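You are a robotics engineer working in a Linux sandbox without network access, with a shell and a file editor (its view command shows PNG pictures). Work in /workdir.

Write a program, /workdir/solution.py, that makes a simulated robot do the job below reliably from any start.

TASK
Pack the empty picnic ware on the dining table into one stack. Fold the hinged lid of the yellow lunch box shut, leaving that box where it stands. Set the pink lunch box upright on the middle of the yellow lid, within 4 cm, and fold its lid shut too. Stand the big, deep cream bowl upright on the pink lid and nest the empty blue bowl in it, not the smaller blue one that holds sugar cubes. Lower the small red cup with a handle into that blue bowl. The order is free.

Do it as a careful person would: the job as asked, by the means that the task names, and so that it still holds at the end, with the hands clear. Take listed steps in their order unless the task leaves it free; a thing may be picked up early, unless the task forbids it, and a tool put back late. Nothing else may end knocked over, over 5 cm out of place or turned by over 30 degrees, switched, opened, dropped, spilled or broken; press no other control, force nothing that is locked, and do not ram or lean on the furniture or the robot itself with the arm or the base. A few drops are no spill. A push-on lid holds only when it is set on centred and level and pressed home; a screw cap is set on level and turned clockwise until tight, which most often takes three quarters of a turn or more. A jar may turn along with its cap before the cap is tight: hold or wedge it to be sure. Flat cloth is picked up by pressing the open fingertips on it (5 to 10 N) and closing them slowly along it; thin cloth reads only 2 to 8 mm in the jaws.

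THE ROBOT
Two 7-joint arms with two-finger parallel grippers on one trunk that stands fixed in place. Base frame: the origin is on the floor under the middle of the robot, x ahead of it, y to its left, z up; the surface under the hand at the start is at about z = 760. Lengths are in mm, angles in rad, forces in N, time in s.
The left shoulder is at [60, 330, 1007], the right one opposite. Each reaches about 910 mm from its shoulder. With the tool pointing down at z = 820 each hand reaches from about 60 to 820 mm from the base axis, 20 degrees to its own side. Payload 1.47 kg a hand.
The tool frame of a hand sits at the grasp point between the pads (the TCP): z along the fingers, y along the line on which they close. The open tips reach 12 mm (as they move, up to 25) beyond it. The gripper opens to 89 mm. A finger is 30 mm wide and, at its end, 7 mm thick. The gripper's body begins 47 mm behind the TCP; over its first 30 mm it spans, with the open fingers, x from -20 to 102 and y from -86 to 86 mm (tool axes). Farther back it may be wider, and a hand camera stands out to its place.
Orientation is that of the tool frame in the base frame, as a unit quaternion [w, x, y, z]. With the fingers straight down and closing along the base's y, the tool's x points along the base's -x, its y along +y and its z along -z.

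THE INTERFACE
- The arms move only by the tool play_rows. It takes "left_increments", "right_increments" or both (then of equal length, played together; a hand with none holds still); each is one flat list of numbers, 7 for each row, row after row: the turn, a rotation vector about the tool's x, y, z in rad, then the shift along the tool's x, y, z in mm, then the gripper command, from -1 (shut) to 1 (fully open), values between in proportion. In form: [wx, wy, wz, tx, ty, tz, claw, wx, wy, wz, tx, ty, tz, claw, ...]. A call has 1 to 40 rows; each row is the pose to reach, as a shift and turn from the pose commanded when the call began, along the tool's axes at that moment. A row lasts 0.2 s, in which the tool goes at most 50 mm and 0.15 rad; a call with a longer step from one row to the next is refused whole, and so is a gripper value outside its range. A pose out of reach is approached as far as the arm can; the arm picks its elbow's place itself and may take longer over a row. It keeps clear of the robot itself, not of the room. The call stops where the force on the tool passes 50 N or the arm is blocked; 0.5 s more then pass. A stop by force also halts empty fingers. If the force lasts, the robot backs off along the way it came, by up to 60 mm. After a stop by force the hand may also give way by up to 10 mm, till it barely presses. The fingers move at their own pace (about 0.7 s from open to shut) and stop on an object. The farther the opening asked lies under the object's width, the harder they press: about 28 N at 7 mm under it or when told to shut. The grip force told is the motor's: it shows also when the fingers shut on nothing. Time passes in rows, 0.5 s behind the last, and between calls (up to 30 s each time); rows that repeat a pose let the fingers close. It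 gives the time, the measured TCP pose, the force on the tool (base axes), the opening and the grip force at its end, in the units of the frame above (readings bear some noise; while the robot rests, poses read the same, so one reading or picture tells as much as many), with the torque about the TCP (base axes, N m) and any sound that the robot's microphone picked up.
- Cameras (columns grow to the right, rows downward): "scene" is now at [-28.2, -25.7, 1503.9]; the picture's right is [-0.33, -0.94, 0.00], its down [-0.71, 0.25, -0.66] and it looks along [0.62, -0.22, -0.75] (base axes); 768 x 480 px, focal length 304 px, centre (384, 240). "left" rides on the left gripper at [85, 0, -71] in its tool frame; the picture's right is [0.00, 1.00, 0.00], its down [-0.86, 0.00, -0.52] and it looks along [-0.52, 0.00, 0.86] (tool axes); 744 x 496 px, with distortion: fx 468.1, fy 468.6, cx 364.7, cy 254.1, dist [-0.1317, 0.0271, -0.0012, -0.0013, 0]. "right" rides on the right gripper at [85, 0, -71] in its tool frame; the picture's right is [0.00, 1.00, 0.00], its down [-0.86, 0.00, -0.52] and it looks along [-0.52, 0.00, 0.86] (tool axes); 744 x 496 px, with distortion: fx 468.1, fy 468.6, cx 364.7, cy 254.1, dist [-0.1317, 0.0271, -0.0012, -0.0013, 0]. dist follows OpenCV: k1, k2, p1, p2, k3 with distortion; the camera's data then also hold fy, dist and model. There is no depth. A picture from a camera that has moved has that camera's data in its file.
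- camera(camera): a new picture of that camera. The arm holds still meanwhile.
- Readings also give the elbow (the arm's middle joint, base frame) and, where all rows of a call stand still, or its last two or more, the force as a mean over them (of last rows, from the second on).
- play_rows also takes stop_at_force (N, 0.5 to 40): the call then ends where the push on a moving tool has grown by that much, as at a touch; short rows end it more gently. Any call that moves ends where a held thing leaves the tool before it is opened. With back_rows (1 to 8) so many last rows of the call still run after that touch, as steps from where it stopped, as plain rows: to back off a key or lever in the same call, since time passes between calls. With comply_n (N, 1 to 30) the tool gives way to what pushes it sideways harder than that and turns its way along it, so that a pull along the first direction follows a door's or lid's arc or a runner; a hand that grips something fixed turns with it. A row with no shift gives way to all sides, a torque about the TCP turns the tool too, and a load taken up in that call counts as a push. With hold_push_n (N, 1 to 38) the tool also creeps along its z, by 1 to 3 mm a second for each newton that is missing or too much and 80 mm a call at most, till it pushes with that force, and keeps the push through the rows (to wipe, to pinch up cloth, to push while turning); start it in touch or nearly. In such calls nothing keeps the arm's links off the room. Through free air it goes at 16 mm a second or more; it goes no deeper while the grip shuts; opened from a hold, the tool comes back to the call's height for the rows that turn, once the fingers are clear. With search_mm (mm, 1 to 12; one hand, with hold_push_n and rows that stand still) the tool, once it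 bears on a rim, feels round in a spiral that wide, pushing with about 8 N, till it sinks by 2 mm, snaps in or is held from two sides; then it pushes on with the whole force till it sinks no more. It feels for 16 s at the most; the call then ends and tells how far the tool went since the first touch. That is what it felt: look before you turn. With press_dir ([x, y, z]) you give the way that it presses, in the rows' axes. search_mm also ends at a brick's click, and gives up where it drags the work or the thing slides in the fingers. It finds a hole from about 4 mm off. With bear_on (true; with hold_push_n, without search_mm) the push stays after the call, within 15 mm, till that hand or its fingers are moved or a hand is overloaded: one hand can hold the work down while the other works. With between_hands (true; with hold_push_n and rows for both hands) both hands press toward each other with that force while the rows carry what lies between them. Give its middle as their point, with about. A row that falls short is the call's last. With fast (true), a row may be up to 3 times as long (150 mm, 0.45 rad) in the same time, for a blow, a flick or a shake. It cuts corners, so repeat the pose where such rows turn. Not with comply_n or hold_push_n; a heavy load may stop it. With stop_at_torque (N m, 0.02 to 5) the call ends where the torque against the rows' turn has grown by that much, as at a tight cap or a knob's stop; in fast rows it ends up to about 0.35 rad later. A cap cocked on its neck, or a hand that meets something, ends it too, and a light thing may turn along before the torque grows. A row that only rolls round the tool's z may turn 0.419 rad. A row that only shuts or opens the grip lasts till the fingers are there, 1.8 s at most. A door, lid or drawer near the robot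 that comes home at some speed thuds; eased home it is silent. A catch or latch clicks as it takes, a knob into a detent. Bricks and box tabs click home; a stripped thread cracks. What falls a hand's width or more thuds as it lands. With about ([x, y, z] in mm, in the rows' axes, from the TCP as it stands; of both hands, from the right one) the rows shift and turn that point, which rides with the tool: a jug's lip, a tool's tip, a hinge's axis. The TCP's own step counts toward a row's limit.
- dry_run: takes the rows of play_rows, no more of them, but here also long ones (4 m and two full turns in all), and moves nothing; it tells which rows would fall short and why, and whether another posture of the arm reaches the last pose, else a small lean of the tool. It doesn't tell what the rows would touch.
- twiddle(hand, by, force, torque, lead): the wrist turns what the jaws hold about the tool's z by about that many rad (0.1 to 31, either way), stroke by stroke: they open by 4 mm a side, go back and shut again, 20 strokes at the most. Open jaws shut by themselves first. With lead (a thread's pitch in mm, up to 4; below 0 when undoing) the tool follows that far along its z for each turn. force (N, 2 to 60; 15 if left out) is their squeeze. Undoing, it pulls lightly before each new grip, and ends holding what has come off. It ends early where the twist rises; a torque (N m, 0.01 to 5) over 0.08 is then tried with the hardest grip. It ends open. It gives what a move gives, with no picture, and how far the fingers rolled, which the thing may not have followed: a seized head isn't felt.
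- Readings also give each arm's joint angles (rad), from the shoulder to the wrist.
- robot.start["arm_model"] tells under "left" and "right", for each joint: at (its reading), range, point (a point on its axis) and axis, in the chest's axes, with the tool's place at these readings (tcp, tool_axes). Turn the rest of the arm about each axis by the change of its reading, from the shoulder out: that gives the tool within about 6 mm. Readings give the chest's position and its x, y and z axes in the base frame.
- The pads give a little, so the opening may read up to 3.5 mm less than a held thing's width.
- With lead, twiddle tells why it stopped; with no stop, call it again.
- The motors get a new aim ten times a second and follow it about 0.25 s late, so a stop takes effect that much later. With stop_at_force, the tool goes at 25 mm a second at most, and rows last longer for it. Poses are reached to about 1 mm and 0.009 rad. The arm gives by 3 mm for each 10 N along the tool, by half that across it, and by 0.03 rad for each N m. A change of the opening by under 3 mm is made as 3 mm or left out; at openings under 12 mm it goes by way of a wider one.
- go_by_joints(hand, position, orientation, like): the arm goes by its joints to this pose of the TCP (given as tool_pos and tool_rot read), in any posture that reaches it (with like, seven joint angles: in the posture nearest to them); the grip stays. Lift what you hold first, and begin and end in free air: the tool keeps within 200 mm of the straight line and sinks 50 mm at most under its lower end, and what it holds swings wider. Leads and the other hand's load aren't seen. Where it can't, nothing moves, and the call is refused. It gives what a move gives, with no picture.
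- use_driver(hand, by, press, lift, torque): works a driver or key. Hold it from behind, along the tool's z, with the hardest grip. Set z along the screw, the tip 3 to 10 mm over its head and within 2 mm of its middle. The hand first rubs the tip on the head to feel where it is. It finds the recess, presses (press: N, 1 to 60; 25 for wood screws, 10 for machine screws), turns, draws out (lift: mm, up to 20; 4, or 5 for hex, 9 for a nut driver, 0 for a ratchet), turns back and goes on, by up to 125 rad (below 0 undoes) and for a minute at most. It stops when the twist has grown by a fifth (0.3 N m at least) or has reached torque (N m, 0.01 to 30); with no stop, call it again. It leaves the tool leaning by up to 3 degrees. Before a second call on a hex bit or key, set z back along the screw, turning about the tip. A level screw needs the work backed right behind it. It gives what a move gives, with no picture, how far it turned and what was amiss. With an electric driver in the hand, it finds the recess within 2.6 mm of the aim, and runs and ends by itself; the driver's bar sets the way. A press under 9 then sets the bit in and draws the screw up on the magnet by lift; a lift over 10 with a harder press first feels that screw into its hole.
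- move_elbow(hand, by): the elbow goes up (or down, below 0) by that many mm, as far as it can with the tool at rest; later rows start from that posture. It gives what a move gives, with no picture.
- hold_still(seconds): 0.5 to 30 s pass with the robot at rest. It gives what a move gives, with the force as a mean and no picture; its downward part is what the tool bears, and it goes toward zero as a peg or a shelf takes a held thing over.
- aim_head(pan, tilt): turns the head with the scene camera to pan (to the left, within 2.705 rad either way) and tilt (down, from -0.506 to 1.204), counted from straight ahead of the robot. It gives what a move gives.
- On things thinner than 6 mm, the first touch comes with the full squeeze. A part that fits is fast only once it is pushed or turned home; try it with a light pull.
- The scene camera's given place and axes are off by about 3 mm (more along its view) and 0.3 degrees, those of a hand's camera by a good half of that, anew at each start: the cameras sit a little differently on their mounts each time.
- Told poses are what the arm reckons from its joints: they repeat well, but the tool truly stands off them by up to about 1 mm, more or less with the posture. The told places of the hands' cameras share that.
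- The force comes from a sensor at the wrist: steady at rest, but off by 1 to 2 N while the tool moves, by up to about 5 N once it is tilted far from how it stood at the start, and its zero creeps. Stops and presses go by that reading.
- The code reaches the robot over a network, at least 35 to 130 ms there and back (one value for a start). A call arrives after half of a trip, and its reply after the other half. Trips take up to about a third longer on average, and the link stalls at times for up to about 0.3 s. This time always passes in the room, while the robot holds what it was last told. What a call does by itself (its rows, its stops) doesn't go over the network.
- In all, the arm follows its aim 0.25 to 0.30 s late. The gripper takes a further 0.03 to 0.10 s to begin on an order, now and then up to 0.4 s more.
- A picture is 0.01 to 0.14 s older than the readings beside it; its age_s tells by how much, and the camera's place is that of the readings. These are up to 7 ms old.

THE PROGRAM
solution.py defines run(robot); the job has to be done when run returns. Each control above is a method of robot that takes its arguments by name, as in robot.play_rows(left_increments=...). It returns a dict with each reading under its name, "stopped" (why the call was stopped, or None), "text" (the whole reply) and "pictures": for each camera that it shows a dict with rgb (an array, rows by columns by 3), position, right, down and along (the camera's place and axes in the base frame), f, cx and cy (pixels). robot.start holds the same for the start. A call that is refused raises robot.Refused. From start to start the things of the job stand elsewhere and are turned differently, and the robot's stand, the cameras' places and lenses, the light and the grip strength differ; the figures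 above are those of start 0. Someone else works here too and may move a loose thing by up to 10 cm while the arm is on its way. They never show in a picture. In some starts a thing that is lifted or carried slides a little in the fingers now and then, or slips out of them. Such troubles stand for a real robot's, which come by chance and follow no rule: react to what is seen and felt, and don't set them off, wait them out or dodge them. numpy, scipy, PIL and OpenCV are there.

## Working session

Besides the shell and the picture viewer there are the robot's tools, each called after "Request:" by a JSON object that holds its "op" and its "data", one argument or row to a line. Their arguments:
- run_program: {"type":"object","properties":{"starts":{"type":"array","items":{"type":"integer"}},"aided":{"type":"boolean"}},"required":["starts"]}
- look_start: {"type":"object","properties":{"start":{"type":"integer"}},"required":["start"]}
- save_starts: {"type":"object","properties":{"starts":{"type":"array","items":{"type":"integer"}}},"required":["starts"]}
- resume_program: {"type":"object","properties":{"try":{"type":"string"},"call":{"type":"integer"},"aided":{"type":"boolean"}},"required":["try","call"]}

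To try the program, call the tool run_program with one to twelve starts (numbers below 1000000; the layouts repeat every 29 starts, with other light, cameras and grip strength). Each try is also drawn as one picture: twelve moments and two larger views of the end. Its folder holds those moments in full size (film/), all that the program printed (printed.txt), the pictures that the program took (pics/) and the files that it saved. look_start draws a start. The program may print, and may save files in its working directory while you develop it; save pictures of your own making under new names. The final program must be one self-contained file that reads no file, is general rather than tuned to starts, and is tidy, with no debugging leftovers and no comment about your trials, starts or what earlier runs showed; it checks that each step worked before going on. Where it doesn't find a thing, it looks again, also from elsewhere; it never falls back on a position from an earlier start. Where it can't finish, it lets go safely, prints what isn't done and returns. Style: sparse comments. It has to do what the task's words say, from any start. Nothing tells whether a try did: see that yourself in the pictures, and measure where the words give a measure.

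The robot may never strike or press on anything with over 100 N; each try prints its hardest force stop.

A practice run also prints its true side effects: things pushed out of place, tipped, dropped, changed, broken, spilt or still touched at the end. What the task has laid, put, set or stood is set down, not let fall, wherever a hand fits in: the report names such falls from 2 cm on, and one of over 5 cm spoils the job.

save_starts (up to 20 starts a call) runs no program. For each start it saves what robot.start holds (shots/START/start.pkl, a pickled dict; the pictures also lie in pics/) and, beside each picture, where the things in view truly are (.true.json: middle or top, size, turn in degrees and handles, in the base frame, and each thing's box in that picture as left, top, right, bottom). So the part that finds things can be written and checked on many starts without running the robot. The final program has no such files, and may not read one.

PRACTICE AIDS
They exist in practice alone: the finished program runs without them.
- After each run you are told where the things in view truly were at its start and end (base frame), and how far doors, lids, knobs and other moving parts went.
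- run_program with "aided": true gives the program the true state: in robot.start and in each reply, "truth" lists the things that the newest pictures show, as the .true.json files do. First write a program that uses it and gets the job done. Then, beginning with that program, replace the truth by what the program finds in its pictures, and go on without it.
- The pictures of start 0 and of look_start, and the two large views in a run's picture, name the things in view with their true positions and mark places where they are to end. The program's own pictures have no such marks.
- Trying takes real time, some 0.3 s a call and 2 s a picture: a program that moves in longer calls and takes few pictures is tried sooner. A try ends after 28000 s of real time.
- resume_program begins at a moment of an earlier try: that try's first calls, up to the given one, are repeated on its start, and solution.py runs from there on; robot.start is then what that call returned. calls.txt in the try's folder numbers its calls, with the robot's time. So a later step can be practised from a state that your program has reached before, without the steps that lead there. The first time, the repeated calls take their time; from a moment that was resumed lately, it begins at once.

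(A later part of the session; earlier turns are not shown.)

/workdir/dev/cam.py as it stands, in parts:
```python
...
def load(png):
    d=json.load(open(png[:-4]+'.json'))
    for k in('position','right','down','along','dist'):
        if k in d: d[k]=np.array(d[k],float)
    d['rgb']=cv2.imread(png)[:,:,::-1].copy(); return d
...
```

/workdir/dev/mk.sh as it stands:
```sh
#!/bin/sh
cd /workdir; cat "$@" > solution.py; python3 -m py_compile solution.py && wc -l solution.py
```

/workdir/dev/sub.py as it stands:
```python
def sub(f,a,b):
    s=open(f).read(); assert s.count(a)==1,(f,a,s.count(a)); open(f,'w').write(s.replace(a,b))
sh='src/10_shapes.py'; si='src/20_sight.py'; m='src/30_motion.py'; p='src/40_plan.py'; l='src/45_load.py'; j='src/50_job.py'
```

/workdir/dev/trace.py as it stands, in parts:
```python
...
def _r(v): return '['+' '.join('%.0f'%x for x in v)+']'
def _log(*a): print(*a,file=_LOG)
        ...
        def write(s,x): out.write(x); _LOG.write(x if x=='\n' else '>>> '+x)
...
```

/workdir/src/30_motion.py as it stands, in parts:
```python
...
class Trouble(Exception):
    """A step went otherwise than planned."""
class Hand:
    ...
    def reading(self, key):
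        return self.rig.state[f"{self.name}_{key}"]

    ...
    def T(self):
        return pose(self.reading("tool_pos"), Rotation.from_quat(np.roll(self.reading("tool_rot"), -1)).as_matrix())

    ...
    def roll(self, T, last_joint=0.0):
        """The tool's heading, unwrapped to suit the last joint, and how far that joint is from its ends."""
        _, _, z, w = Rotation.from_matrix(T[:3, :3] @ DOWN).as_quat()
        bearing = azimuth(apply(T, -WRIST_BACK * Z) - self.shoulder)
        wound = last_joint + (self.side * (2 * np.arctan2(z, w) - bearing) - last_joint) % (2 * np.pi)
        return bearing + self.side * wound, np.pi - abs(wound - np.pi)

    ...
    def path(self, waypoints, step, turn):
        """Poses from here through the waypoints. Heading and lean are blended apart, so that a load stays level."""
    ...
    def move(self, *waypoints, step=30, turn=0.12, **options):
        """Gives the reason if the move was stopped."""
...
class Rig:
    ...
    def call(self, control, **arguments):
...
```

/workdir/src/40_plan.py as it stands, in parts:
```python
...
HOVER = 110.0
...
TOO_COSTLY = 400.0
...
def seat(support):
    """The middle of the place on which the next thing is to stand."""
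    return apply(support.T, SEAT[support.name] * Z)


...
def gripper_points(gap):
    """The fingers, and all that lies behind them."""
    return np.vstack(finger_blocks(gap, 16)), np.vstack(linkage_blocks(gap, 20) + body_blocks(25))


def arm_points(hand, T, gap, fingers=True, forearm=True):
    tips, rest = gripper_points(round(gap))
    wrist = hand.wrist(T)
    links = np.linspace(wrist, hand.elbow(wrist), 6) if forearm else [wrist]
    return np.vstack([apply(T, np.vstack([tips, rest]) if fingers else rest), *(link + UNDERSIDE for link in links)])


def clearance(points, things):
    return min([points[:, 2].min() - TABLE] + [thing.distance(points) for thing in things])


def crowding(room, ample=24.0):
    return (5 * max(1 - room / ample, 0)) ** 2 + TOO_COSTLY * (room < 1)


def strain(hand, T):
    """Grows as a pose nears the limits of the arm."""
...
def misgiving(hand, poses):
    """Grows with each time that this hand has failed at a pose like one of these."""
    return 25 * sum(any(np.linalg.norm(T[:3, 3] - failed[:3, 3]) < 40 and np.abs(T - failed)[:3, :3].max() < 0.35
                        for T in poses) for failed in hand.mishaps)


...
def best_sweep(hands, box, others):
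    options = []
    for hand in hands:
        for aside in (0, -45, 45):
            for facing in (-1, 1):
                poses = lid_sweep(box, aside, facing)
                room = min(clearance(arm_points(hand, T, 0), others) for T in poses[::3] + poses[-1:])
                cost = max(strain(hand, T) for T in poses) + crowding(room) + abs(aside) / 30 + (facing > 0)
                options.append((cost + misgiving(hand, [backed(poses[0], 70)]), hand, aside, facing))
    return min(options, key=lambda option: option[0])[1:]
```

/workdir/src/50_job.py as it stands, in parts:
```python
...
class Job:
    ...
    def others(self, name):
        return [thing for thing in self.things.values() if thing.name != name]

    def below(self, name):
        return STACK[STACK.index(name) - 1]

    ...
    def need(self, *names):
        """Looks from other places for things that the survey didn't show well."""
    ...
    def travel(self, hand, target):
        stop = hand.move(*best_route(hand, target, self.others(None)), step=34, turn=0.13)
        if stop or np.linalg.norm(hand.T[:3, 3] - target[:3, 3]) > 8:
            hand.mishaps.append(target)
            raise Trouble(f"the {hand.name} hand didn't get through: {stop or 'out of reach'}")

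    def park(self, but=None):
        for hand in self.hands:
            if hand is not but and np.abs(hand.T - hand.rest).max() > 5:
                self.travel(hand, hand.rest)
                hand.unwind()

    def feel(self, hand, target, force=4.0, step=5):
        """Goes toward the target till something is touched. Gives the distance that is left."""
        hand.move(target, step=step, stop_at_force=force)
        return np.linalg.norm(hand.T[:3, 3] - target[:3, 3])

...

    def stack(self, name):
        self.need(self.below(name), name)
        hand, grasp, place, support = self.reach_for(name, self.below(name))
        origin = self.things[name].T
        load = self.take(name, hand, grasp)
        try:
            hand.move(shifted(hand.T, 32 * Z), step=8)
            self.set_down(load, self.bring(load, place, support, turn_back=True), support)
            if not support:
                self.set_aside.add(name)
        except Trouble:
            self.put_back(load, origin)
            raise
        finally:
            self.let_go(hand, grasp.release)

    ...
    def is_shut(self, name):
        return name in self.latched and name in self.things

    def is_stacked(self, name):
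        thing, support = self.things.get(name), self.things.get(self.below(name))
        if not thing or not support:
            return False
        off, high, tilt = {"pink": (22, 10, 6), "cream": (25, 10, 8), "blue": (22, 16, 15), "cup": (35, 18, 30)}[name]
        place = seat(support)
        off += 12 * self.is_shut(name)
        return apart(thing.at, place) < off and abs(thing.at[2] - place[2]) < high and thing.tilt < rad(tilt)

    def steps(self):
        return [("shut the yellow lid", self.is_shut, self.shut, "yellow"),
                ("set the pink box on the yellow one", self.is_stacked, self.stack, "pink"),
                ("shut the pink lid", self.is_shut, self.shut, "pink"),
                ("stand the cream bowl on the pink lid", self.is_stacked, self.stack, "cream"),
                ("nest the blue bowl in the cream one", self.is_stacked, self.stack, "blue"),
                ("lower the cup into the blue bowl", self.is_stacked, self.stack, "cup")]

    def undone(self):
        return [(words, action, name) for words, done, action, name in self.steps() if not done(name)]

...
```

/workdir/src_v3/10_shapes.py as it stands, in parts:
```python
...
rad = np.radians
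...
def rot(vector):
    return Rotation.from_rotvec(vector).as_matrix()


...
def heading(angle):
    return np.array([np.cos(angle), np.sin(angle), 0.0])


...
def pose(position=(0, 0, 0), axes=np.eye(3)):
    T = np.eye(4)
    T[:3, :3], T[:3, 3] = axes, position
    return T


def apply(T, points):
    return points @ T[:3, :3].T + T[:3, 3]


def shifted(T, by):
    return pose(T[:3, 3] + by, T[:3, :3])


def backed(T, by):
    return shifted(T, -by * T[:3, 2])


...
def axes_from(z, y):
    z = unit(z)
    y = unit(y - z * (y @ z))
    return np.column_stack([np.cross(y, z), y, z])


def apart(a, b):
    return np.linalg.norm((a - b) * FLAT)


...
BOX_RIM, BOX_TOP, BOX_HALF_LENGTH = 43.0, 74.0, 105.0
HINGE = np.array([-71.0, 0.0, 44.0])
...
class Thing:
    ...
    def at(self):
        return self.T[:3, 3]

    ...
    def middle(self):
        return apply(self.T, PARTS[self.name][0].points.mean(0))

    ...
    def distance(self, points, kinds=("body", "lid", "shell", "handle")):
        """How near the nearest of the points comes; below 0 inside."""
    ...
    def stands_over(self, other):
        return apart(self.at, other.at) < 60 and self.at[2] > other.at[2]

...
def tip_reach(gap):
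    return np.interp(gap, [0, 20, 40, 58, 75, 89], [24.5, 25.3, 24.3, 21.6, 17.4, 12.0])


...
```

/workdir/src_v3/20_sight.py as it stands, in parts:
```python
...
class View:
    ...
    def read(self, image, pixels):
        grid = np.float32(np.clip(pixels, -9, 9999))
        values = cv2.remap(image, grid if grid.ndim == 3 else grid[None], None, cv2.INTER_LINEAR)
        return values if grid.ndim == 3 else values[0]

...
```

```bash
cd /workdir && cat dev/trace.py dev/sab.py dev/sab_cup.py dev/sab_end.py; grep -n "" runs/027_start88/log.txt | sed -n '150,330p' | cut -c1-190
```

```text
# ================= development trace
import sys,pickle,traceback,time
_LOG=None; _REC=[]; _TR={}
def _r(v): return '['+' '.join('%.0f'%x for x in v)+']'
def _log(*a): print(*a,file=_LOG)
def _true(name):
    L=_TR.get('now') or []
    for t in L:
        n=t['name']
        if name in BOXES and n==('lunch box lid' if name=='yellow' else 'second lunch box lid'):
            ax=np.array(t['axis']); f=unit(np.cross(Z,ax)); B=[b for b in L if b['name']=='lunch box' and np.linalg.norm(np.array(b['centre'])-t['pivot'])<80]
            return 'T%s y%.0f lid%.0f'%(_r(np.array(t['pivot'])+71*f-22.5*Z if not B else B[0]['centre']),np.degrees(azimuth(f)),t['now'])+(' t%d'%B[0]['tilt'] if B else '')
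        if n=={'cream':'mixing bowl','blue':'soup bowl','cup':'coffee cup'}.get(name):
            return 'T%s t%d'%(_r(t['centre']),t['tilt'])+(' y%.0f'%np.degrees(azimuth(np.array(t['handles'][0])-t['centre'])) if name=='cup' and 'handles' in t else '')
    return ''
def _d(t):
    if not t: return 'None'
    c=apply(t.T,np.array({'cup':[19,0,27.5],'cream':[0,0,35.5],'blue':[0,0,30.5]}.get(t.name,[0,0,21.5])))
    return '%s%s t%.0f'%(t.name,_r(c),np.degrees(t.tilt))+('' if t.name in BOWLS else ' y%.0f'%np.degrees(azimuth(t.T[:3,0])))+(' lid%.0f'%np.degrees(t.lid) if t.name in BOXES else '')+' m%.0f'%(t.match*100)
_call=Rig.call
def _c(self,control,**a):
    rep=_call(self,control,**a); self.n=getattr(self,'n',0)+1
    if rep.get('truth') is not None and control=='camera':
        if _TR.get('n')!=self.n-1: _TR['now']=[]
        _TR['now']=rep['truth']+_TR['now']; _TR['n']=self.n
    _REC.append((self.n,control,a.get('camera'),{k:v for k,v in self.state.items() if k not in('pictures','arm_model')}))
    if control=='go_by_joints': _log(' UNWIND',a['hand'],rep['text'][-200:].replace(chr(10),' '),self.state[a['hand']+'_joint angles'])
    if control=='play_rows':
        h='left' if 'left_increments' in a else 'right'; s=self.state
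        ex=[l for l in rep['text'].split('\n') if not l.startswith(('left_','right_','t:','chest','head','left joints allow','right joints allow','truth'))]
        ex=' | '.join(ex).replace('the force on the tool changed by as much as was asked','TOUCH').replace("; the commanded pose now lies on the row's line, as far along as the tool got",'')[:160]
        _log('   #%d t%.0f %s n%d %s F%s g%.1f %s %s'%(self.n,s['t'],h[0],len(a[h+'_increments'])//7,_r(s[h+'_tool_pos']),np.round(s[h+'_ft_force'],1).tolist(),s[h+'_finger_gap'],' '.join('%s=%s'%(k[:4],v) for k,v in a.items() if 'incr' not in k),ex+_slide(s)))
    return rep
Rig.call=_c
def _wrap(cls,name,fmt):
    f=getattr(cls,name)
    def g(self,*a,**k):
        r=f(self,*a,**k); _log(fmt(self,a,r)); return r
    setattr(cls,name,g)
_wrap(Job,'recognise',lambda s,a,r:' see #%d %s %s'%(s.rig.n,_d(r) if r else a[0]+' None',_true(a[0])))
_wrap(Job,'unmoved',lambda s,a,r:' near #%d %s %s %s'%(s.rig.n,_d(s.things[a[0]]),_true(a[0]),'' if r else 'MOVED'))
_wrap(Load,'look',lambda s,a,r:' held #%d %s %s %s'%(s.hand.rig.n,_d(s.in_room),_true(s.name),'UNSEEN' if not s.in_sight else 'LOOSE' if s.loose else ''))
def _pl(s,a,r):
    if not r: return 'PLAN none'
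    h,g,p,_=r; thing=s.things[a[0]]; o=s.others(a[0]); T=thing.T@g.T; G=p@g.T
    return ' '.join(map(str,('PLAN',thing.name,h.name,'at',_r(T[:3,3]),'z',np.round(T[:3,2],2),'x',np.round(T[:3,0],2),'cost %.1f'%pick_cost(h,thing,g,o,s.overview),'to',_r(G[:3,3]),'z',np.round(G[:3,2],2),'cost %.1f'%put_cost(h,thing.name,g,p,o))))
_wrap(Job,'plan',_pl)
_reaches=Hand.reaches
def _rc(self,*w):
    r=_reaches(self,*w); self.rig.dry=getattr(self.rig,'dry',0)+1
    if not r: _log(' dry run fails',self.name,_r(w[1][:3,3]),np.round(w[1][:3,2],2),_r(w[-1][:3,3]),np.round(w[-1][:3,2],2))
    return r
Hand.reaches=_rc
_li=Load.__init__
def _linit(self,hand,thing,grasp):
    _li(self,hand,thing,grasp); _TR['load']=self; _TR['rel']=None; _TR['t0']=hand.rig.state['t']; _slide(hand.rig.state)
Load.__init__=_linit
def _slide(st):
    L=_TR.get('load')
    if not L or not st.get('truth'): return ''
    if L.hand.opening>0: _TR['load']=None; return ''
    n={'pink':'lunch box','cream':'mixing bowl','blue':'soup bowl','cup':'coffee cup'}[L.name]
    c=[t for t in st['truth'] if t['name']==n]
    if not c: return ' rel?'
    c=min(c,key=lambda t:np.linalg.norm(t['centre']-L.in_room.middle-20*Z))
    rel=apply(np.linalg.inv(L.hand.T),np.array(c['centre'],float))
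    if _TR['rel'] is None: _TR['rel']=rel
    d=rel-_TR['rel']
    return ' +%.1fs rel%s t%d'%(st['t']-_TR['t0'],_r(d),c['tilt'])+(' SLID' if np.linalg.norm(d)>8 else '')
_run=run
def run(robot):
    global _LOG
    _LOG=open('log.txt','w',buffering=1); out=sys.stdout
    class Tee:
        def write(s,x): out.write(x); _LOG.write(x if x=='\n' else '>>> '+x)
        def flush(s): pass
    sys.stdout=Tee()
    try: _run(robot)
    except Exception: _log(traceback.format_exc()); out.write('CRASH '+traceback.format_exc()[-300:])
    finally: sys.stdout=out; pickle.dump(_REC,open('rec.pkl','wb'))

# ================= development: drops things on purpose
SAB=dict(names=('pink','cream','blue','cup'),seed=1,p=1.0)
_mv=Hand.move
def _smove(self,*w,step=30,turn=0.12,**o):
    L=_TR.get('load')
    if 'rng' not in SAB:
        SAB['rng']=r=np.random.default_rng(SAB['seed']+int(abs(self.rig.robot.start['pictures']['scene']['position'][0])*10)+int(self.rig.robot.start['left_tool_pos'][0]*10))
        SAB['at']={n:r.uniform(*SAB.get("span",(0.05,1.0))) for n in SAB['names'] if r.random()<SAB['p']}
    if L and L.hand is self and L.name in SAB['at'] and len(w)>1:
        if not hasattr(L,'total'): L.total=SAB['len']; L.done=0
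        k=int(SAB['at'][L.name]*L.total)-L.done; L.done+=len(w)
        if k<len(w):
            del SAB['at'][L.name]
            _mv(self,*w[:max(k,1)],step=step,turn=turn); _log('SABOTAGE',_d(L.in_room))
            self.grip(66 if L.name=='cup' else 13); self.rig.call('hold_still',seconds=1.0); self.grip(0); return 'dropped'
    return _mv(self,*w,step=step,turn=turn,**o)
Hand.move=_smove
_br=best_route
def best_route(hand,target,things,load=None):
    r=_br(hand,target,things,load); SAB['len']=len(hand.path(r,22,0.09)); return r

SAB.update(names=('cup',),seed=5)
_tf=transfers
def transfers(hand,thing,ways,others,views):
    return _tf(hand,thing,[(p,s,d+300*bool(s and thing.lying)) for p,s,d in ways],others,views)
SAB["span"]=(0.08,0.5)

SAB.update(names=('cup',),seed=7,span=(0.15,0.5))
_gr=grasps
def grasps(thing):
    G=_gr(thing)
    if thing.name=='cup' and thing.lying and not SAB.get('ended'): return [g for g in G if g.cost==15]
    return G
_st=Job.set_down
def _sd(self,load,place,support):
    if load.grasp.cost==15: SAB['ended']=True; _log('END GRASP')
    return _st(self,load,place,support)
Job.set_down=_sd
150:   #155 t272 r n7 [459 103 840] F[-0.4, 0.0, -0.6] g70.4  
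151:   #156 t273 r n4 [466 108 884] F[-0.4, 0.2, -0.4] g70.4  
152:   #157 t279 r n26 [310 -500 1190] F[-0.2, -0.1, 0.1] g70.4  
153: see #160 cup[435 113 778] t81 y126 m78 T[439 111 779] t84 y131
154: see #160 blue[385 -208 943] t0 m96 T[386 -206 944] t0
155:PLAN cup right at [425 81 802] z [ 0.49  0.5  -0.71] x [0.71 0.24 0.66] cost 36.5 to [377 -189 974] z [ 0.44 -0.43 -0.79] cost 15.7
156:   #161 t288 r n29 [370 27 881] F[-0.5, -0.5, 0.3] g70.4  
157: near #162 cup[440 111 778] t81 y127 m88 T[439 111 779] t84 y131 
158:   #163 t290 r n5 [408 55 834] F[-0.3, -0.4, 0.5] g70.4  
159: near #164 cup[439 112 778] t81 y126 m87 T[439 111 779] t84 y131 
160:   #165 t291 r n1 [408 59 832] F[-0.4, -0.2, 0.8] g70.4  
161:   #166 t293 r n9 [429 78 802] F[-0.5, -0.5, 0.5] g70.4 stop=4.0 
162:   #167 t295 r n1 [429 79 803] F[-0.5, -0.2, 0.3] g56.8  
163:   #168 t296 r n5 [429 79 834] F[-0.4, -0.5, -0.4] g56.8   +1.6s rel[0 -0 -0] t84
164: held #170 cup[440 111 813] t84 y125 m91 T[439 110 811] t84 y131 
165:   #171 t303 r n18 [417 12 1074] F[-0.3, 0.2, -0.7] g56.8   +7.7s rel[1 -0 -1] t63
166: held #173 cup[406 36 1043] t63 y161 m87 T[407 35 1044] t63 y168 
167:   #174 t306 r n15 [389 -123 1073] F[0.0, 0.2, -1.1] g56.8   +11.5s rel[-1 0 -2] t20
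168: held #176 cup[377 -142 1039] t21 y-130 m88 T[378 -142 1041] t20 y-127 
169: see #176 blue[418 -221 943] t0 m93 T[420 -222 944] t0
170:   #177 t309 r n9 [407 -203 1072] F[-0.3, -0.2, -0.4] g56.8   +14.1s rel[-1 -1 -1] t1
171: held #179 cup[415 -231 1043] t1 y-101 m83 T[416 -231 1046] t1 y-97 
172:   #180 t310 r n1 [408 -203 1074] F[-0.5, -0.4, -0.7] g56.8   +15.1s rel[-1 -1 -1] t2
173:   #181 t316 r n32 [408 -203 973] F[-0.6, -0.4, -0.3] g56.8 stop=3.5 stopped in row 28 (right hand): TOUCH +21.2s rel[-1 -1 -2] t0
174:   #182 t317 r n1 [408 -203 973] F[-0.2, -0.5, 0.2] g69.6  
175:   #183 t319 r n7 [387 -186 1003] F[-0.1, -0.5, 0.1] g69.6  
176:   #184 t320 r n3 [363 -168 1036] F[-0.2, -0.5, 0.2] g69.6  
177:   #185 t328 r n38 [312 -499 1192] F[-0.2, 0.0, 0.2] g69.6  
178: see #188 cup[416 -234 945] t0 y-94 m87 T[418 -231 947] t0 y-96
179: see #188 cream[422 -224 943] t0 m70 T[422 -222 944] t0
180: see #188 pink[389 -203 855] t0 y0 lid0 m83 T[390 -202 856] y0 lid-0 t0
181:PLAN cream right at [364 -166 972] z [ 0.19 -0.19 -0.96] x [0.71 0.71 0.  ] cost 13.4 to [315 -168 972] z [ 0.25 -0.12 -0.96] cost 0.9
182:   #189 t336 r n25 [343 -145 1078] F[-0.2, -0.1, 0.0] g35.6  
183: see #191 cream[423 -222 943] t0 m77 T[422 -222 944] t0
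184: near #191 cream[423 -222 943] t0 m77 T[422 -222 944] t0 
185:   #192 t338 r n5 [357 -156 1015] F[-0.1, 0.0, -0.3] g35.6  
186: see #194 cream[423 -221 943] t0 m68 T[422 -222 944] t0
187: near #194 cream[423 -221 943] t0 m68 T[422 -222 944] t0 
188:   #195 t339 r n1 [356 -155 1013] F[-0.1, -0.3, -0.1] g35.6  
189:   #196 t341 r n9 [364 -164 973] F[-0.1, -0.3, 0.0] g35.6 stop=4.0 
190:   #197 t347 r n1 [365 -164 973] F[-0.5, -0.8, 2.4] g10.8  
191:   #198 t348 r n5 [364 -164 1002] F[-0.2, 0.0, -6.9] g10.8   +1.5s rel[-0 -3 6] t6
192: held #200 cream[422 -222 971] t1 m68 T[418 -217 965] t6 UNSEEN
193:   #201 t351 r n8 [366 -164 974] F[-0.5, 0.0, -0.2] g10.4 stop=4.0 stopped in row 8 (right hand): TOUCH +4.3s rel[1 -0 1] t0
194:   #202 t352 r n1 [366 -164 974] F[-0.2, 0.1, -0.1] g22.0  
195:   #203 t354 r n7 [357 -156 1012] F[-0.3, 0.0, 0.0] g22.0  
196:   #204 t355 r n4 [348 -147 1056] F[-0.1, -0.2, -0.4] g22.0  
197:>>> stand the cream bowl on the pink lid: cream slid in the fingers
198:   #205 t361 r n25 [310 -501 1190] F[-0.2, 0.1, 0.0] g22.0  
199: see #208 cup[418 -229 945] t0 y-96 m89 T[420 -225 947] t0 y-96
200: see #208 pink[389 -203 855] t0 y0 lid0 m82 T[390 -202 856] y0 lid-0 t0
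201:PLAN cream right at [344 -200 972] z [ 0.27 -0.07 -0.96] x [ 0.26  0.97 -0.  ] cost 13.8 to [322 -156 972] z [ 0.23 -0.16 -0.96] cost 1.0
202:   #209 t369 r n29 [316 -193 1076] F[-0.3, -0.1, 0.0] g36.0  
203: see #211 cream[420 -217 943] t0 m70 T[421 -217 944] t0
204: near #211 cream[420 -217 943] t0 m70 T[421 -217 944] t0 
205:   #212 t371 r n5 [330 -192 1016] F[-0.1, -0.4, 0.0] g36.0  
206: see #214 cream[420 -216 943] t0 m71 T[421 -217 944] t0
207: near #214 cream[420 -216 943] t0 m71 T[421 -217 944] t0 
208:   #215 t372 r n1 [330 -192 1013] F[0.0, -0.1, 0.0] g36.0  
209:   #216 t374 r n9 [341 -195 972] F[-0.5, -0.1, 0.1] g36.0 stop=4.0 
210:   #217 t380 r n1 [342 -195 974] F[0.1, -1.0, 2.9] g11.6  
211:   #218 t381 r n5 [342 -195 1002] F[-0.5, -0.3, -7.2] g11.6   +1.6s rel[0 -2 7] t6
212: held #220 cream[420 -216 971] t1 m71 T[415 -215 964] t6 UNSEEN
213:   #221 t384 r n7 [342 -194 974] F[-0.2, -0.2, -0.1] g11.2 stop=4.0 stopped in row 7 (right hand): TOUCH +4.1s rel[2 -0 1] t0
214:   #222 t385 r n1 [342 -195 974] F[-0.5, -0.2, 0.0] g22.0  
215:   #223 t387 r n7 [331 -192 1013] F[-0.2, -0.2, -0.1] g22.0  
216:   #224 t388 r n4 [318 -188 1056] F[-0.3, -0.2, -0.1] g22.0  
217:>>> stand the cream bowl on the pink lid: cream slid in the fingers
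218:   #225 t394 r n29 [311 -500 1190] F[-0.3, 0.1, 0.1] g22.0  
219: see #228 cup[420 -226 945] t0 y-95 m87 T[422 -222 947] t0 y-97
220: see #228 pink[389 -202 855] t0 y0 lid0 m82 T[390 -201 856] y0 lid-0 t0
221:PLAN cream right at [350 -257 972] z [ 0.24  0.14 -0.96] x [-0.5   0.87 -0.  ] cost 16.5 to [318 -162 972] z [ 0.24 -0.14 -0.96] cost 0.9
222:   #229 t403 r n35 [324 -273 1077] F[-0.5, 0.0, 0.0] g36.0  
223: see #231 cream[416 -212 943] t0 m70 T[417 -213 944] t0
224: near #231 cream[416 -212 943] t0 m70 T[417 -213 944] t0 
225:   #232 t405 r n5 [335 -260 1016] F[-0.4, -0.2, 0.0] g36.0  
226: see #234 cream[416 -212 943] t0 m66 T[417 -213 944] t0
227: near #234 cream[416 -212 943] t0 m66 T[417 -213 944] t0 
228:   #235 t406 r n1 [335 -258 1013] F[-0.5, -0.3, 0.3] g36.0  
229:   #236 t408 r n9 [346 -253 972] F[-0.4, 0.0, 0.0] g36.0 stop=4.0 
230:   #237 t414 r n1 [345 -253 973] F[0.4, -0.1, 3.0] g10.8  
231:   #238 t416 r n5 [346 -253 1001] F[-0.3, -0.2, -6.7] g10.8   +1.6s rel[0 -2 6] t6
232: held #240 cream[416 -213 971] t1 m66 T[412 -218 965] t6 UNSEEN
233:   #241 t418 r n7 [346 -252 974] F[-0.9, -0.2, 0.0] g10.8 stop=4.0 stopped in row 7 (right hand): TOUCH +4.1s rel[0 -0 1] t0
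234:   #242 t419 r n1 [346 -252 974] F[-0.5, -0.4, 0.2] g22.4  
235:   #243 t421 r n7 [336 -259 1012] F[-0.4, -0.3, 0.5] g22.4  
236:   #244 t422 r n3 [325 -264 1054] F[-0.5, 0.2, -0.1] g22.4  
237:>>> stand the cream bowl on the pink lid: cream slid in the fingers
238:   #245 t430 r n35 [310 -500 1190] F[-0.4, 0.0, 0.1] g22.4  
239: see #248 cup[417 -232 945] t0 y-98 m88 T[418 -228 947] t0 y-102
240: see #248 pink[389 -202 855] t0 y0 lid0 m81 T[390 -201 856] y0 lid-0 t0
241:PLAN cream right at [487 -253 972] z [-0.24  0.14 -0.96] x [-0.5  -0.87 -0.  ] cost 13.7 to [318 -162 972] z [ 0.24 -0.14 -0.96] cost 0.9
242:   #249 t434 r n12 [513 -268 1079] F[-0.3, 0.3, -0.4] g36.4  
243: see #251 cream[413 -219 943] t0 m62 T[414 -217 944] t0
244: near #251 cream[413 -219 943] t0 m62 T[414 -217 944] t0 
245:   #252 t436 r n5 [494 -266 1016] F[-0.6, 0.4, -0.2] g36.4  
246: see #254 cream[412 -219 943] t0 m53 T[414 -217 944] t0
247:>>> stand the cream bowl on the pink lid: cream isn't where it seemed to be
248:   #255 t439 r n13 [310 -500 1190] F[-0.4, 0.1, 0.0] g36.4  
249: see #258 cup[417 -231 945] t0 y-99 m88 T[418 -228 947] t0 y-102
250: see #258 cream None T[414 -217 944] t0
251: see #258 pink[389 -202 855] t0 y0 lid0 m79 T[390 -201 856] y0 lid-0 t0
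252:   #259 t442 l n11 [470 259 1170] F[-0.3, -0.2, 0.5] g70.0  
253: see #261 cream None T[414 -217 944] t0
254:   #262 t446 l n11 [310 501 1191] F[-0.9, -0.1, 0.6] g70.0  
255:   #263 t449 r n11 [469 -261 1171] F[-0.1, -0.2, 0.0] g36.4  
256: see #265 cream None T[414 -217 944] t0
257:   #266 t453 r n11 [311 -499 1189] F[-0.6, -0.2, 0.0] g36.4  
258:   #267 t457 l n16 [470 60 1169] F[-0.1, -0.4, 0.3] g70.0  
259: see #269 cream None T[414 -217 944] t0
260:   #270 t461 l n16 [308 500 1188] F[-0.4, -0.4, 0.1] g70.0  
261:   #271 t465 r n16 [472 -61 1171] F[-0.4, 0.0, 0.0] g36.4  
262: see #273 cream None T[414 -217 944] t0
263:   #274 t470 r n16 [310 -500 1190] F[-0.5, -0.1, 0.1] g36.4  
264:   #275 t474 l n15 [470 419 1169] F[-0.1, -0.2, 0.4] g70.0  
265: see #277 cream None T[414 -217 944] t0
266:   #278 t478 l n15 [310 500 1189] F[-0.7, -0.3, 0.2] g70.0  
267:   #279 t481 r n15 [470 -419 1169] F[-0.4, 0.1, 0.0] g36.4  
268: see #281 cream None T[414 -217 944] t0
269:>>> stand the cream bowl on the pink lid: cream is not to be seen
270:   #282 t485 r n15 [310 -501 1190] F[-0.4, -0.2, 0.2] g36.4  
271: see #285 cup[417 -231 945] t0 y-99 m89 T[418 -228 947] t0 y-102
272: see #285 cream None T[414 -217 944] t0
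273: see #285 pink[389 -202 855] t0 y0 lid0 m79 T[390 -201 856] y0 lid-0 t0
274:   #286 t488 l n11 [471 261 1169] F[-0.4, -0.3, 0.5] g70.0  
275: see #288 cream None T[414 -217 944] t0
276:   #289 t491 l n11 [308 500 1190] F[-0.5, 0.0, -0.1] g70.0  
277:   #290 t495 r n11 [470 -261 1170] F[-0.5, 0.2, -0.2] g36.4  
278: see #292 cream None T[414 -217 944] t0
279:   #293 t498 r n11 [310 -500 1190] F[-0.4, -0.1, 0.1] g36.4  
280:   #294 t502 l n16 [469 60 1168] F[-0.3, -0.1, 0.5] g70.0  
281: see #296 cream None T[414 -217 944] t0
282:   #297 t506 l n16 [309 500 1190] F[-0.8, -0.4, 0.4] g70.0  
283:   #298 t509 r n16 [470 -60 1170] F[-0.1, 0.1, -0.6] g36.4  
284: see #300 cream None T[414 -217 944] t0
285:   #301 t514 r n16 [311 -500 1191] F[-0.3, -0.2, -0.2] g36.4  
286:   #302 t518 l n15 [471 420 1170] F[-0.4, -0.1, 0.2] g70.0  
287: see #304 cream None T[414 -217 944] t0
288:   #305 t522 l n15 [310 501 1189] F[-0.9, -0.5, 0.3] g70.0  
289:   #306 t525 r n15 [470 -420 1170] F[-0.3, 0.2, -0.2] g36.4  
290: see #308 cream None T[414 -217 944] t0
291:>>> stand the cream bowl on the pink lid: cream is not to be seen
292:   #309 t529 r n15 [310 -500 1190] F[-0.5, 0.1, 0.1] g36.4  
293: see #312 cup[417 -231 945] t0 y-99 m88 T[418 -228 947] t0 y-102
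294: see #312 cream None T[414 -217 944] t0
295: see #312 pink[389 -202 855] t0 y0 lid0 m79 T[390 -201 856] y0 lid-0 t0
296:   #313 t532 l n11 [471 260 1169] F[-0.6, -0.2, 0.4] g70.0  
297: see #315 cream None T[414 -217 944] t0
298:   #316 t535 l n11 [310 500 1191] F[-0.7, -0.5, 0.7] g70.0  
299:   #317 t539 r n11 [468 -261 1170] F[-0.2, 0.2, -0.2] g36.4  
300: see #319 cream None T[414 -217 944] t0
301:   #320 t543 r n11 [310 -500 1189] F[-0.4, -0.1, 0.3] g36.4  
302:   #321 t547 l n16 [470 59 1170] F[-0.6, -0.5, 0.5] g70.0  
303: see #323 cream None T[414 -217 944] t0
304:   #324 t551 l n16 [309 501 1189] F[-0.9, -0.2, 0.4] g70.0  
305:   #325 t555 r n16 [468 -61 1171] F[-0.3, 0.3, -0.3] g36.4  
306: see #327 cream None T[414 -217 944] t0
307:   #328 t560 r n16 [311 -499 1190] F[-0.6, -0.1, -0.2] g36.4  
308:   #329 t564 l n15 [470 420 1170] F[-0.5, -0.6, 0.5] g70.0  
309: see #331 cream None T[414 -217 944] t0
310:   #332 t568 l n15 [310 500 1190] F[-0.8, -0.3, 0.7] g70.0  
311:   #333 t571 r n15 [470 -420 1170] F[0.0, 0.2, -0.4] g36.4  
312: see #335 cream None T[414 -217 944] t0
313:>>> stand the cream bowl on the pink lid: cream is not to be seen
314:   #336 t575 r n15 [310 -500 1190] F[-0.5, -0.1, -0.1] g36.4  
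315: see #339 cup[417 -230 945] t0 y-99 m88 T[418 -228 947] t0 y-102
316: see #339 cream None T[414 -217 944] t0
317: see #339 pink[389 -202 855] t0 y0 lid0 m79 T[390 -201 856] y0 lid-0 t0
318:>>> Not done: stand the cream bowl on the pink lid; nest the blue bowl in the cream one
```

```bash
cd /workdir && python3 - <<'E'
import pickle,numpy as np
R=pickle.load(open('runs/027_start88/rec.pkl','rb'))
for n,c,cam,s in R:
    if 155<=n<=180:
        tr={t['name']:t['centre'] for t in s.get('truth') or [] if t['name'] in('mixing bowl','soup bowl')}
        print(n,c,cam,round(s['t'],1),tr,np.round(s['right_tool_pos']),np.round(s['right_elbow']))
E
ls runs/027_start88; grep -n "" runs/027_start88/printed.txt | head -20
```

```text
155 play_rows None 271.8 {'mixing bowl': [387.0, -205.0, 944.0], 'soup bowl': [386.0, -206.0, 944.0]} [459. 103. 840.] [ 243. -196. 1200.]
156 play_rows None 273.2 {'mixing bowl': [387.0, -205.0, 944.0], 'soup bowl': [386.0, -206.0, 944.0]} [466. 108. 884.] [ 239. -196. 1203.]
157 play_rows None 279.2 {'mixing bowl': [387.0, -205.0, 944.0], 'soup bowl': [386.0, -206.0, 944.0]} [ 310. -500. 1190.] [ -54. -333. 1282.]
158 camera scene 279.2 {'mixing bowl': [387.0, -205.0, 944.0], 'soup bowl': [386.0, -206.0, 944.0]} [ 310. -500. 1190.] [ -54. -333. 1282.]
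159 camera left 279.2 {'mixing bowl': [387.0, -205.0, 944.0], 'soup bowl': [386.0, -206.0, 944.0]} [ 310. -500. 1190.] [ -54. -333. 1282.]
160 camera right 279.2 {'mixing bowl': [387.0, -205.0, 944.0], 'soup bowl': [386.0, -206.0, 944.0]} [ 310. -500. 1190.] [ -54. -333. 1282.]
161 play_rows None 288.4 {'mixing bowl': [387.0, -205.0, 944.0], 'soup bowl': [386.0, -206.0, 944.0]} [370.  27. 881.] [  96. -286. 1299.]
162 camera right 288.4 {'mixing bowl': [387.0, -205.0, 944.0], 'soup bowl': [386.0, -206.0, 944.0]} [370.  27. 881.] [  96. -286. 1299.]
163 play_rows None 290.2 {'mixing bowl': [387.0, -205.0, 944.0], 'soup bowl': [386.0, -206.0, 944.0]} [408.  55. 834.] [ 191. -256. 1264.]
164 camera right 290.2 {'mixing bowl': [387.0, -205.0, 944.0], 'soup bowl': [386.0, -206.0, 944.0]} [408.  55. 834.] [ 191. -256. 1264.]
165 play_rows None 291.1 {'mixing bowl': [387.0, -205.0, 944.0], 'soup bowl': [386.0, -206.0, 944.0]} [408.  59. 832.] [ 190. -250. 1262.]
166 play_rows None 293.4 {'mixing bowl': [387.0, -205.0, 944.0], 'soup bowl': [386.0, -206.0, 944.0]} [429.  78. 802.] [ 225. -230. 1233.]
167 play_rows None 294.9 {'mixing bowl': [387.0, -205.0, 944.0], 'soup bowl': [386.0, -206.0, 944.0]} [429.  79. 803.] [ 225. -230. 1234.]
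168 play_rows None 296.5 {'mixing bowl': [387.0, -205.0, 944.0], 'soup bowl': [386.0, -206.0, 944.0]} [429.  79. 834.] [ 197. -241. 1256.]
169 camera right 296.5 {'mixing bowl': [387.0, -205.0, 944.0], 'soup bowl': [386.0, -206.0, 944.0]} [429.  79. 834.] [ 197. -241. 1256.]
170 camera scene 296.5 {'mixing bowl': [387.0, -205.0, 944.0], 'soup bowl': [386.0, -206.0, 944.0]} [429.  79. 834.] [ 197. -241. 1256.]
171 play_rows None 302.6 {'mixing bowl': [422.0, -222.0, 944.0], 'soup bowl': [420.0, -222.0, 944.0]} [ 417.   12. 1074.] [ 167. -437. 1263.]
172 camera right 302.6 {'mixing bowl': [422.0, -222.0, 944.0], 'soup bowl': [420.0, -222.0, 944.0]} [ 417.   12. 1074.] [ 167. -437. 1263.]
173 camera scene 302.6 {'mixing bowl': [422.0, -222.0, 944.0], 'soup bowl': [420.0, -222.0, 944.0]} [ 417.   12. 1074.] [ 167. -437. 1263.]
174 play_rows None 306.4 {'mixing bowl': [422.0, -222.0, 944.0], 'soup bowl': [420.0, -222.0, 944.0]} [ 389. -123. 1073.] [ 177. -410. 1269.]
175 camera right 306.4 {'mixing bowl': [422.0, -222.0, 944.0], 'soup bowl': [420.0, -222.0, 944.0]} [ 389. -123. 1073.] [ 177. -410. 1269.]
176 camera scene 306.4 {'mixing bowl': [422.0, -222.0, 944.0], 'soup bowl': [420.0, -222.0, 944.0]} [ 389. -123. 1073.] [ 177. -410. 1269.]
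177 play_rows None 309.0 {'mixing bowl': [422.0, -222.0, 944.0], 'soup bowl': [420.0, -222.0, 944.0]} [ 407. -203. 1072.] [ 168. -502. 1225.]
178 camera right 309.0 {'mixing bowl': [422.0, -222.0, 944.0], 'soup bowl': [420.0, -222.0, 944.0]} [ 407. -203. 1072.] [ 168. -502. 1225.]
179 camera scene 309.0 {'mixing bowl': [422.0, -222.0, 944.0], 'soup bowl': [420.0, -222.0, 944.0]} [ 407. -203. 1072.] [ 168. -502. 1225.]
180 play_rows None 310.0 {'mixing bowl': [422.0, -222.0, 944.0], 'soup bowl': [420.0, -222.0, 944.0]} [ 408. -203. 1074.] [ 167. -504. 1224.]
calls.txt
film
film.png
log.txt
pics
printed.txt
rec.pkl
solution.py
1:lower the cup into the blue bowl: cup slipped out
2:stand the cream bowl on the pink lid: cream slid in the fingers
3:stand the cream bowl on the pink lid: cream slid in the fingers
4:stand the cream bowl on the pink lid: cream slid in the fingers
5:stand the cream bowl on the pink lid: cream isn't where it seemed to be
6:stand the cream bowl on the pink lid: cream is not to be seen
7:stand the cream bowl on the pink lid: cream is not to be seen
8:stand the cream bowl on the pink lid: cream is not to be seen
9:Not done: stand the cream bowl on the pink lid; nest the blue bowl in the cream one
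```

```bash
cd /workdir && grep -n "" runs/027_start88/calls.txt | sed -n '170,186p' | cut -c1-260; cat dev/res.py; python3 - <<'E'
import pickle,numpy as np
R=pickle.load(open('runs/027_start88/rec.pkl','rb'))
for n,c,cam,s in R:
    if n in(168,171): print(n,s['right_tool_pos'],s['right_tool_rot'],s['right_joint angles'],s['text'][-600:])
E
```

```text
170:170 290.2 s camera
171:171 291.1 s play_rows
172:172 293.4 s play_rows
173:173 294.9 s play_rows
174:174 296.5 s play_rows
175:175 296.6 s camera
176:176 296.6 s camera
177:177 302.6 s play_rows
178:178 302.6 s camera
179:179 302.7 s camera
180:180 306.4 s play_rows
181:181 306.4 s camera
182:182 306.5 s camera
183:183 309.0 s play_rows
184:184 309.1 s camera
185:185 309.1 s camera
186:186 310.0 s play_rows

# ================= development: a resumed start has no pictures
_ri=Rig.__init__
def _rinit(self,robot):
    pics={c:robot.camera(camera=c)['pictures'][c] for c in('scene','left','right')}
    robot.start['pictures']=pics; _ri(self,robot)
Rig.__init__=_rinit
168 [429.0, 78.6, 834.3] [-0.207, 0.902, 0.203, 0.319] [0.394, 0.428, 0.599, 2.454, 0.548, -0.546, -0.188] gles: [-0.251, -0.534, -0.412, 1.88, 0.161, 1.772, 1.555]
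left_elbow: [-48.8, 324.1, 1284.0]
right_tool_pos: [429.0, 78.6, 834.3]
right_tool_rot: [-0.207, 0.902, 0.203, 0.319]
right_ft_force: [-0.4, -0.5, -0.4]
right_ft_torque: [-0.01, -0.02, 0.0]
right_finger_gap: 56.8
right_finger_force: 28.4
right_joint angles: [0.394, 0.428, 0.599, 2.454, 0.548, -0.546, -0.188]
right_elbow: [196.9, -241.1, 1255.7]
right joints allow a turn about the tool's z of: [4.887, -5.585]
chest position: [0.0, -0.0, 1007.1]
chest axes: [[1.0, 0.0, 0.0], [0.0, 1.0, 0.0], [0.0, 0.0, 1.0]]
head pan, tilt: [0.051, 0.949]
171 [416.6, 12.2, 1073.8] [-0.169, 0.873, 0.441, 0.119] [2.04, -0.588, -1.126, 2.047, -0.374, 1.009, 0.096] -0.251, -0.534, -0.412, 1.88, 0.161, 1.772, 1.555]
left_elbow: [-49.9, 323.0, 1283.9]
right_tool_pos: [416.6, 12.2, 1073.8]
right_tool_rot: [-0.169, 0.873, 0.441, 0.119]
right_ft_force: [-0.3, 0.2, -0.7]
right_ft_torque: [-0.05, -0.05, 0.0]
right_finger_gap: 56.8
right_finger_force: 27.7
right_joint angles: [2.04, -0.588, -1.126, 2.047, -0.374, 1.009, 0.096]
right_elbow: [167.1, -437.1, 1263.1]
right joints allow a turn about the tool's z of: [3.316, -3.665]
chest position: [0.0, -0.0, 1007.1]
chest axes: [[1.0, 0.0, 0.0], [0.0, 1.0, -0.0001], [0.0, 0.0001, 1.0]]
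head pan, tilt: [0.051, 0.949]
```

```bash
cd /workdir && cat > dev/x88.py <<'E'

def run(robot):
    rig=Rig(robot); h=rig.hands[1]; h.opening=0
    def tr():
        rep=rig.call('camera',camera='scene')
        print(round(rig.state['t'],1),np.round(h.T[:3,3]),np.round(h.reading('joint angles'),2),np.round(h.reading('elbow')),[t['centre'] for t in rep['truth'] if t['name']=='mixing bowl'])
    tr()
    goal=pose([416.6,12.2,1073.8],Rotation.from_quat(np.roll([-0.169,0.873,0.441,0.119],-1)).as_matrix())
    P=h.path([shifted(h.T,240*Z),goal],22,0.09)
    for k in range(0,len(P),2):
        print(h.move(*P[k:k+2],step=30,turn=0.13)); tr()
E
dev/mk.sh src/*.py dev/res.py dev/x88.py
```

```text
1352 solution.py
```

Request:
{"op": "resume_program", "data": {
  "try": "027_start88",
  "call": 176,
  "aided": true
}}

```text
start 88: the program ran to its end; ended at 307 s after 22 calls; force stops 0; side effects: coffee cup is still touched; picture: runs/028_start88/film.png
truly, at the start (base frame, mm): lunch box lid middle [278.0, -200.0, 870.0], turned to 105.0 degrees (shut 0.0, open 105.0); lunch box middle [305.0, 287.0, 781.0], turned 157.0 degrees; second lunch box lid middle [261.0, 184.0, 870.0], turned to 105.0 degrees (shut 0.0, open 105.0); mixing bowl middle [575.0, -165.0, 795.0], turned 171.0 degrees; soup bowl middle [571.0, 37.0, 791.0], turned 97.0 degrees; coffee cup middle [578.0, 251.0, 788.0], turned 93.0 degrees; lunch box middle [390.0, -200.0, 781.0], turned 90.0 degrees
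truly, at the end (base frame, mm): lunch box lid middle [393.0, -200.0, 827.0], turned to -0.0 degrees (shut 0.0, open 105.0); lunch box middle [390.0, -202.0, 856.0], turned 90.0 degrees; second lunch box lid middle [393.0, -202.0, 901.0], turned to -0.0 degrees (shut 0.0, open 105.0); mixing bowl middle [387.0, -205.0, 944.0], turned 167.0 degrees; soup bowl middle [386.0, -206.0, 944.0], turned 104.0 degrees; coffee cup middle [407.0, 35.0, 1043.0], turned 163.0 degrees; nutcracker lever middle [580.0, 528.0, 939.0], turned to 0.0 degrees (shut 0.0, open 60.0); lunch box middle [390.0, -200.0, 781.0], turned 90.0 degrees; soda stand head middle [830.0, 170.0, 1145.0], slid to 0.0 (shut 0.0, open 150.0)
truly, parts that move: lunch box lid turns from 0 (shut) to 105 (open) degrees: 105 at the start, -0 to 105 on the way, -0 at the end; second lunch box lid turns from 0 (shut) to 105 (open) degrees: 105 at the start, -0 to 105 on the way, -0 at the end; nutcracker lever turns from 0 (shut) to 60 (open) degrees: 0 at the start, 0 to 0 on the way, 0 at the end; music box lid turns from 0 (shut) to 100 (open) degrees: -0 at the start, -0 to -0 on the way, -0 at the end; coffee mill crank turns from 0 (shut) to 360 (open) degrees: 0 at the start, 0 to 0 on the way, 0 at the end; soda stand head slides from 0 (shut) to 150 (open) mm: 0 at the start, 0 to 0 on the way, 0 at the end; soda siphon stand gas button slides from 0 (shut) to 6 (open) mm: -0 at the start, -0 to -0 on the way, -0 at the end
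296.6 [429.  79. 835.] [ 0.39  0.43  0.6   2.45  0.55 -0.55 -0.19] [ 197. -241. 1256.] [[387.0, -205.0, 944.0]]
None
298.0 [429.  79. 878.] [ 0.42  0.26  0.58  2.46  0.64 -0.4  -0.21] [ 157. -255. 1278.] [[387.0, -205.0, 944.0]]
None
299.0 [429.  79. 922.] [ 0.62  0.12  0.39  2.42  0.87 -0.24 -0.37] [ 114. -266. 1293.] [[387.0, -205.0, 944.0]]
None
300.9 [428.  79. 966.] [ 0.04  0.21  1.07  2.06  2.07 -0.38 -1.66] [ 143. -281. 1289.] [[387.0, -205.0, 944.0]]
None
301.9 [ 430.   78. 1009.] [-0.17  0.24  1.28  1.92  2.26 -0.51 -1.92] [ 152. -295. 1288.] [[387.0, -205.0, 944.0]]
None
302.9 [ 428.   79. 1053.] [-0.26  0.28  1.42  1.8   2.34 -0.64 -2.05] [ 160. -303. 1286.] [[387.0, -205.0, 944.0]]
None
304.1 [ 427.   69. 1075.] [-0.34  0.39  1.54  1.71  2.38 -0.77 -2.22] [ 184. -318. 1277.] [[387.0, -205.0, 944.0]]
None
305.1 [ 424.   50. 1074.] [-0.31  0.56  1.58  1.58  2.42 -0.96 -2.47] [ 225. -328. 1255.] [[387.0, -205.0, 944.0]]
None
306.1 [ 420.   31. 1074.] [-0.26  0.68  1.6   1.48  2.42 -1.14 -2.65] [ 251. -327. 1235.] [[387.0, -205.0, 944.0]]
None
307.3 [ 417.   12. 1074.] [-0.18  0.78  1.6   1.35  2.42 -1.34 -2.83] [ 271. -315. 1216.] [[387.0, -205.0, 944.0]]
```

```bash
cd /workdir && cp -r src src_v4 && python3 - <<'E'
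exec(open('dev/sub.py').read())
sub(p,'''    return min(options, key=lambda option: option[0])[1:]

''','''    return min(options, key=lambda option: option[0])[1:]


def best_push(hands, box, goal, others):
    """A hand, and the poses between which its shut fingers push a box toward the goal along one of its axes."""
    error = apply(np.linalg.inv(box.T), goal)
    k = np.argmax(np.abs(error[:2]))
    inward = np.sign(error[k]) * box.T[:3, k]
    wall = box.at + 22 * Z - (BOX_HALF_LENGTH if k else -HINGE[0]) * inward
    options = []
    for lean in rad([12, 22, 32, 42]):
        for turn in np.arange(4) * np.pi / 2:
            T = pose(wall, axes_from(inward * np.sin(lean) - Z * np.cos(lean), inward) @ rot(turn * Z))
            T = backed(T, tip_reach(0))
            touch = shifted(T, -((apply(T, gripper_points(0)[0]) - wall) @ inward).max() * inward)
            before, after = shifted(touch, -20 * inward), shifted(touch, abs(error[k]) * inward)
            for hand in hands:
                room = min(clearance(arm_points(hand, T, 0), others) for T in (backed(before, HOVER), before, touch))
                cost = max(strain(hand, T) for T in (before, after)) + crowding(room)
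                cost += crowding(box.distance(arm_points(hand, touch, 0, fingers=False)), 12)
                options.append((cost + misgiving(hand, [backed(before, HOVER)]), hand, before, after))
    cost, *push = min(options, key=lambda option: option[0])
    if cost > TOO_COSTLY:
        raise Trouble(f"no hand can push {box.name}")
    return push

''')
sub(j,'''    def stack(self, name):
        self.need(self.below(name), name)
''','''    def push_home(self, name):
        """Slides a shut box, with all that it bears, toward the middle of its support."""
        goal = seat(self.things[self.below(name)])
        hand, before, after = best_push(self.hands, self.things[name], goal, self.others(name))
        self.park(but=hand)
        hand.opening = 0
        self.travel(hand, backed(before, HOVER))
        if self.feel(hand, before, step=8) < 5:
            self.feel(hand, after, 20)
            hand.move(before, step=10)
        else:
            hand.mishaps.append(backed(before, HOVER))
        hand.move(backed(before, HOVER), step=15)

    def stack(self, name):
        self.need(self.below(name), name)
        if self.is_shut(name) and self.is_stacked(name, 100):
            return self.push_home(name)
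''')
sub(j,'''    def is_stacked(self, name):
''','''    def is_stacked(self, name, leeway=0):
''')
sub(j,'''        place = seat(support)
        off += 12 * self.is_shut(name)
        return apart(thing.at, place) < off and abs(thing.at[2] - place[2]) < high and thing.tilt < rad(tilt)
''','''        error = thing.at - seat(support)
        return np.linalg.norm(error[:2]) < off + leeway and abs(error[2]) < high and thing.tilt < rad(tilt)

    def may_stay(self, name):
        """What is shut or bears a load isn't taken up again for standing a little off the middle."""
        laden = name in self.things and any(other.stands_over(self.things[name]) for other in self.others(name))
        return self.is_stacked(name, 8 if self.is_shut(name) else 40 * laden)
''')
s=open(j).read(); s=s.replace('self.is_stacked, self.stack','self.may_stay, self.stack'); open(j,'w').write(s)
E
cat > dev/sab_push.py <<'E'

# ================= development: shoves the shut pink box off the middle on purpose
_sv=Job.survey
def _survey(self):
    _sv(self)
    if not hasattr(self,'sab'):
        r=np.random.default_rng(int(abs(self.rig.robot.start['pictures']['scene']['position'][0])*10)+int(self.rig.robot.start['left_tool_pos'][0]*10))
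        self.sab=[int(r.integers(0,4)),int(r.integers(0,4))]; _log('SAB',self.sab)
    if self.sab and len(self.undone())==self.sab[0] and self.is_shut('pink'):
        d=heading(self.sab[1]*np.pi/2); self.sab=None
        y=self.things['yellow']; self.things['yellow']=replace(y,T=shifted(y.T,d*(44 if abs(d[0])>.5 else 60)))
        _log('SABOTAGE',d)
        try: self.push_home('pink')
        except Trouble as e: _log(e)
        self.things['yellow']=y; _sv(self)
Job.survey=_survey
_bp=best_push
def best_push(*a):
    r=_bp(*a); _log('PUSH',r[0].name,_r(r[1][:3,3]),_r(r[2][:3,3]),np.round(r[1][:3,2],2),np.round(r[1][:3,0],2)); return r
E
dev/mk.sh src/*.py dev/trace.py dev/sab_push.py; cat dev/ev.sh
```

```text
1479 solution.py
#!/bin/sh
# notable lines of a batch
cd /workdir; grep -H "SABOT\|UNWIND\|leant\|reach\|SLID\|LOOSE\|UNSEEN\|MOVED\|>>>\|dry\|None T\|Error\|stopped.*\(blocked\|passed\|left the\)" runs/$1_*/log.txt | grep -v ">>> Done" | sed 's#runs/[0-9]*_start##; s#/log.txt##; s/the commanded pose is now the measured one//' | awk -F: '{k=$1; s=($0~/SLID/); if(!(s&&ps&&k==pk&&$0!~/stopped.*left the/&&substr($0,match($0,/rel\[.*\]/),RLENGTH)==pr)) print; ps=s; pk=k; pr=substr($0,match($0,/rel\[.*\]/),RLENGTH)}' | cut -c1-190
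```

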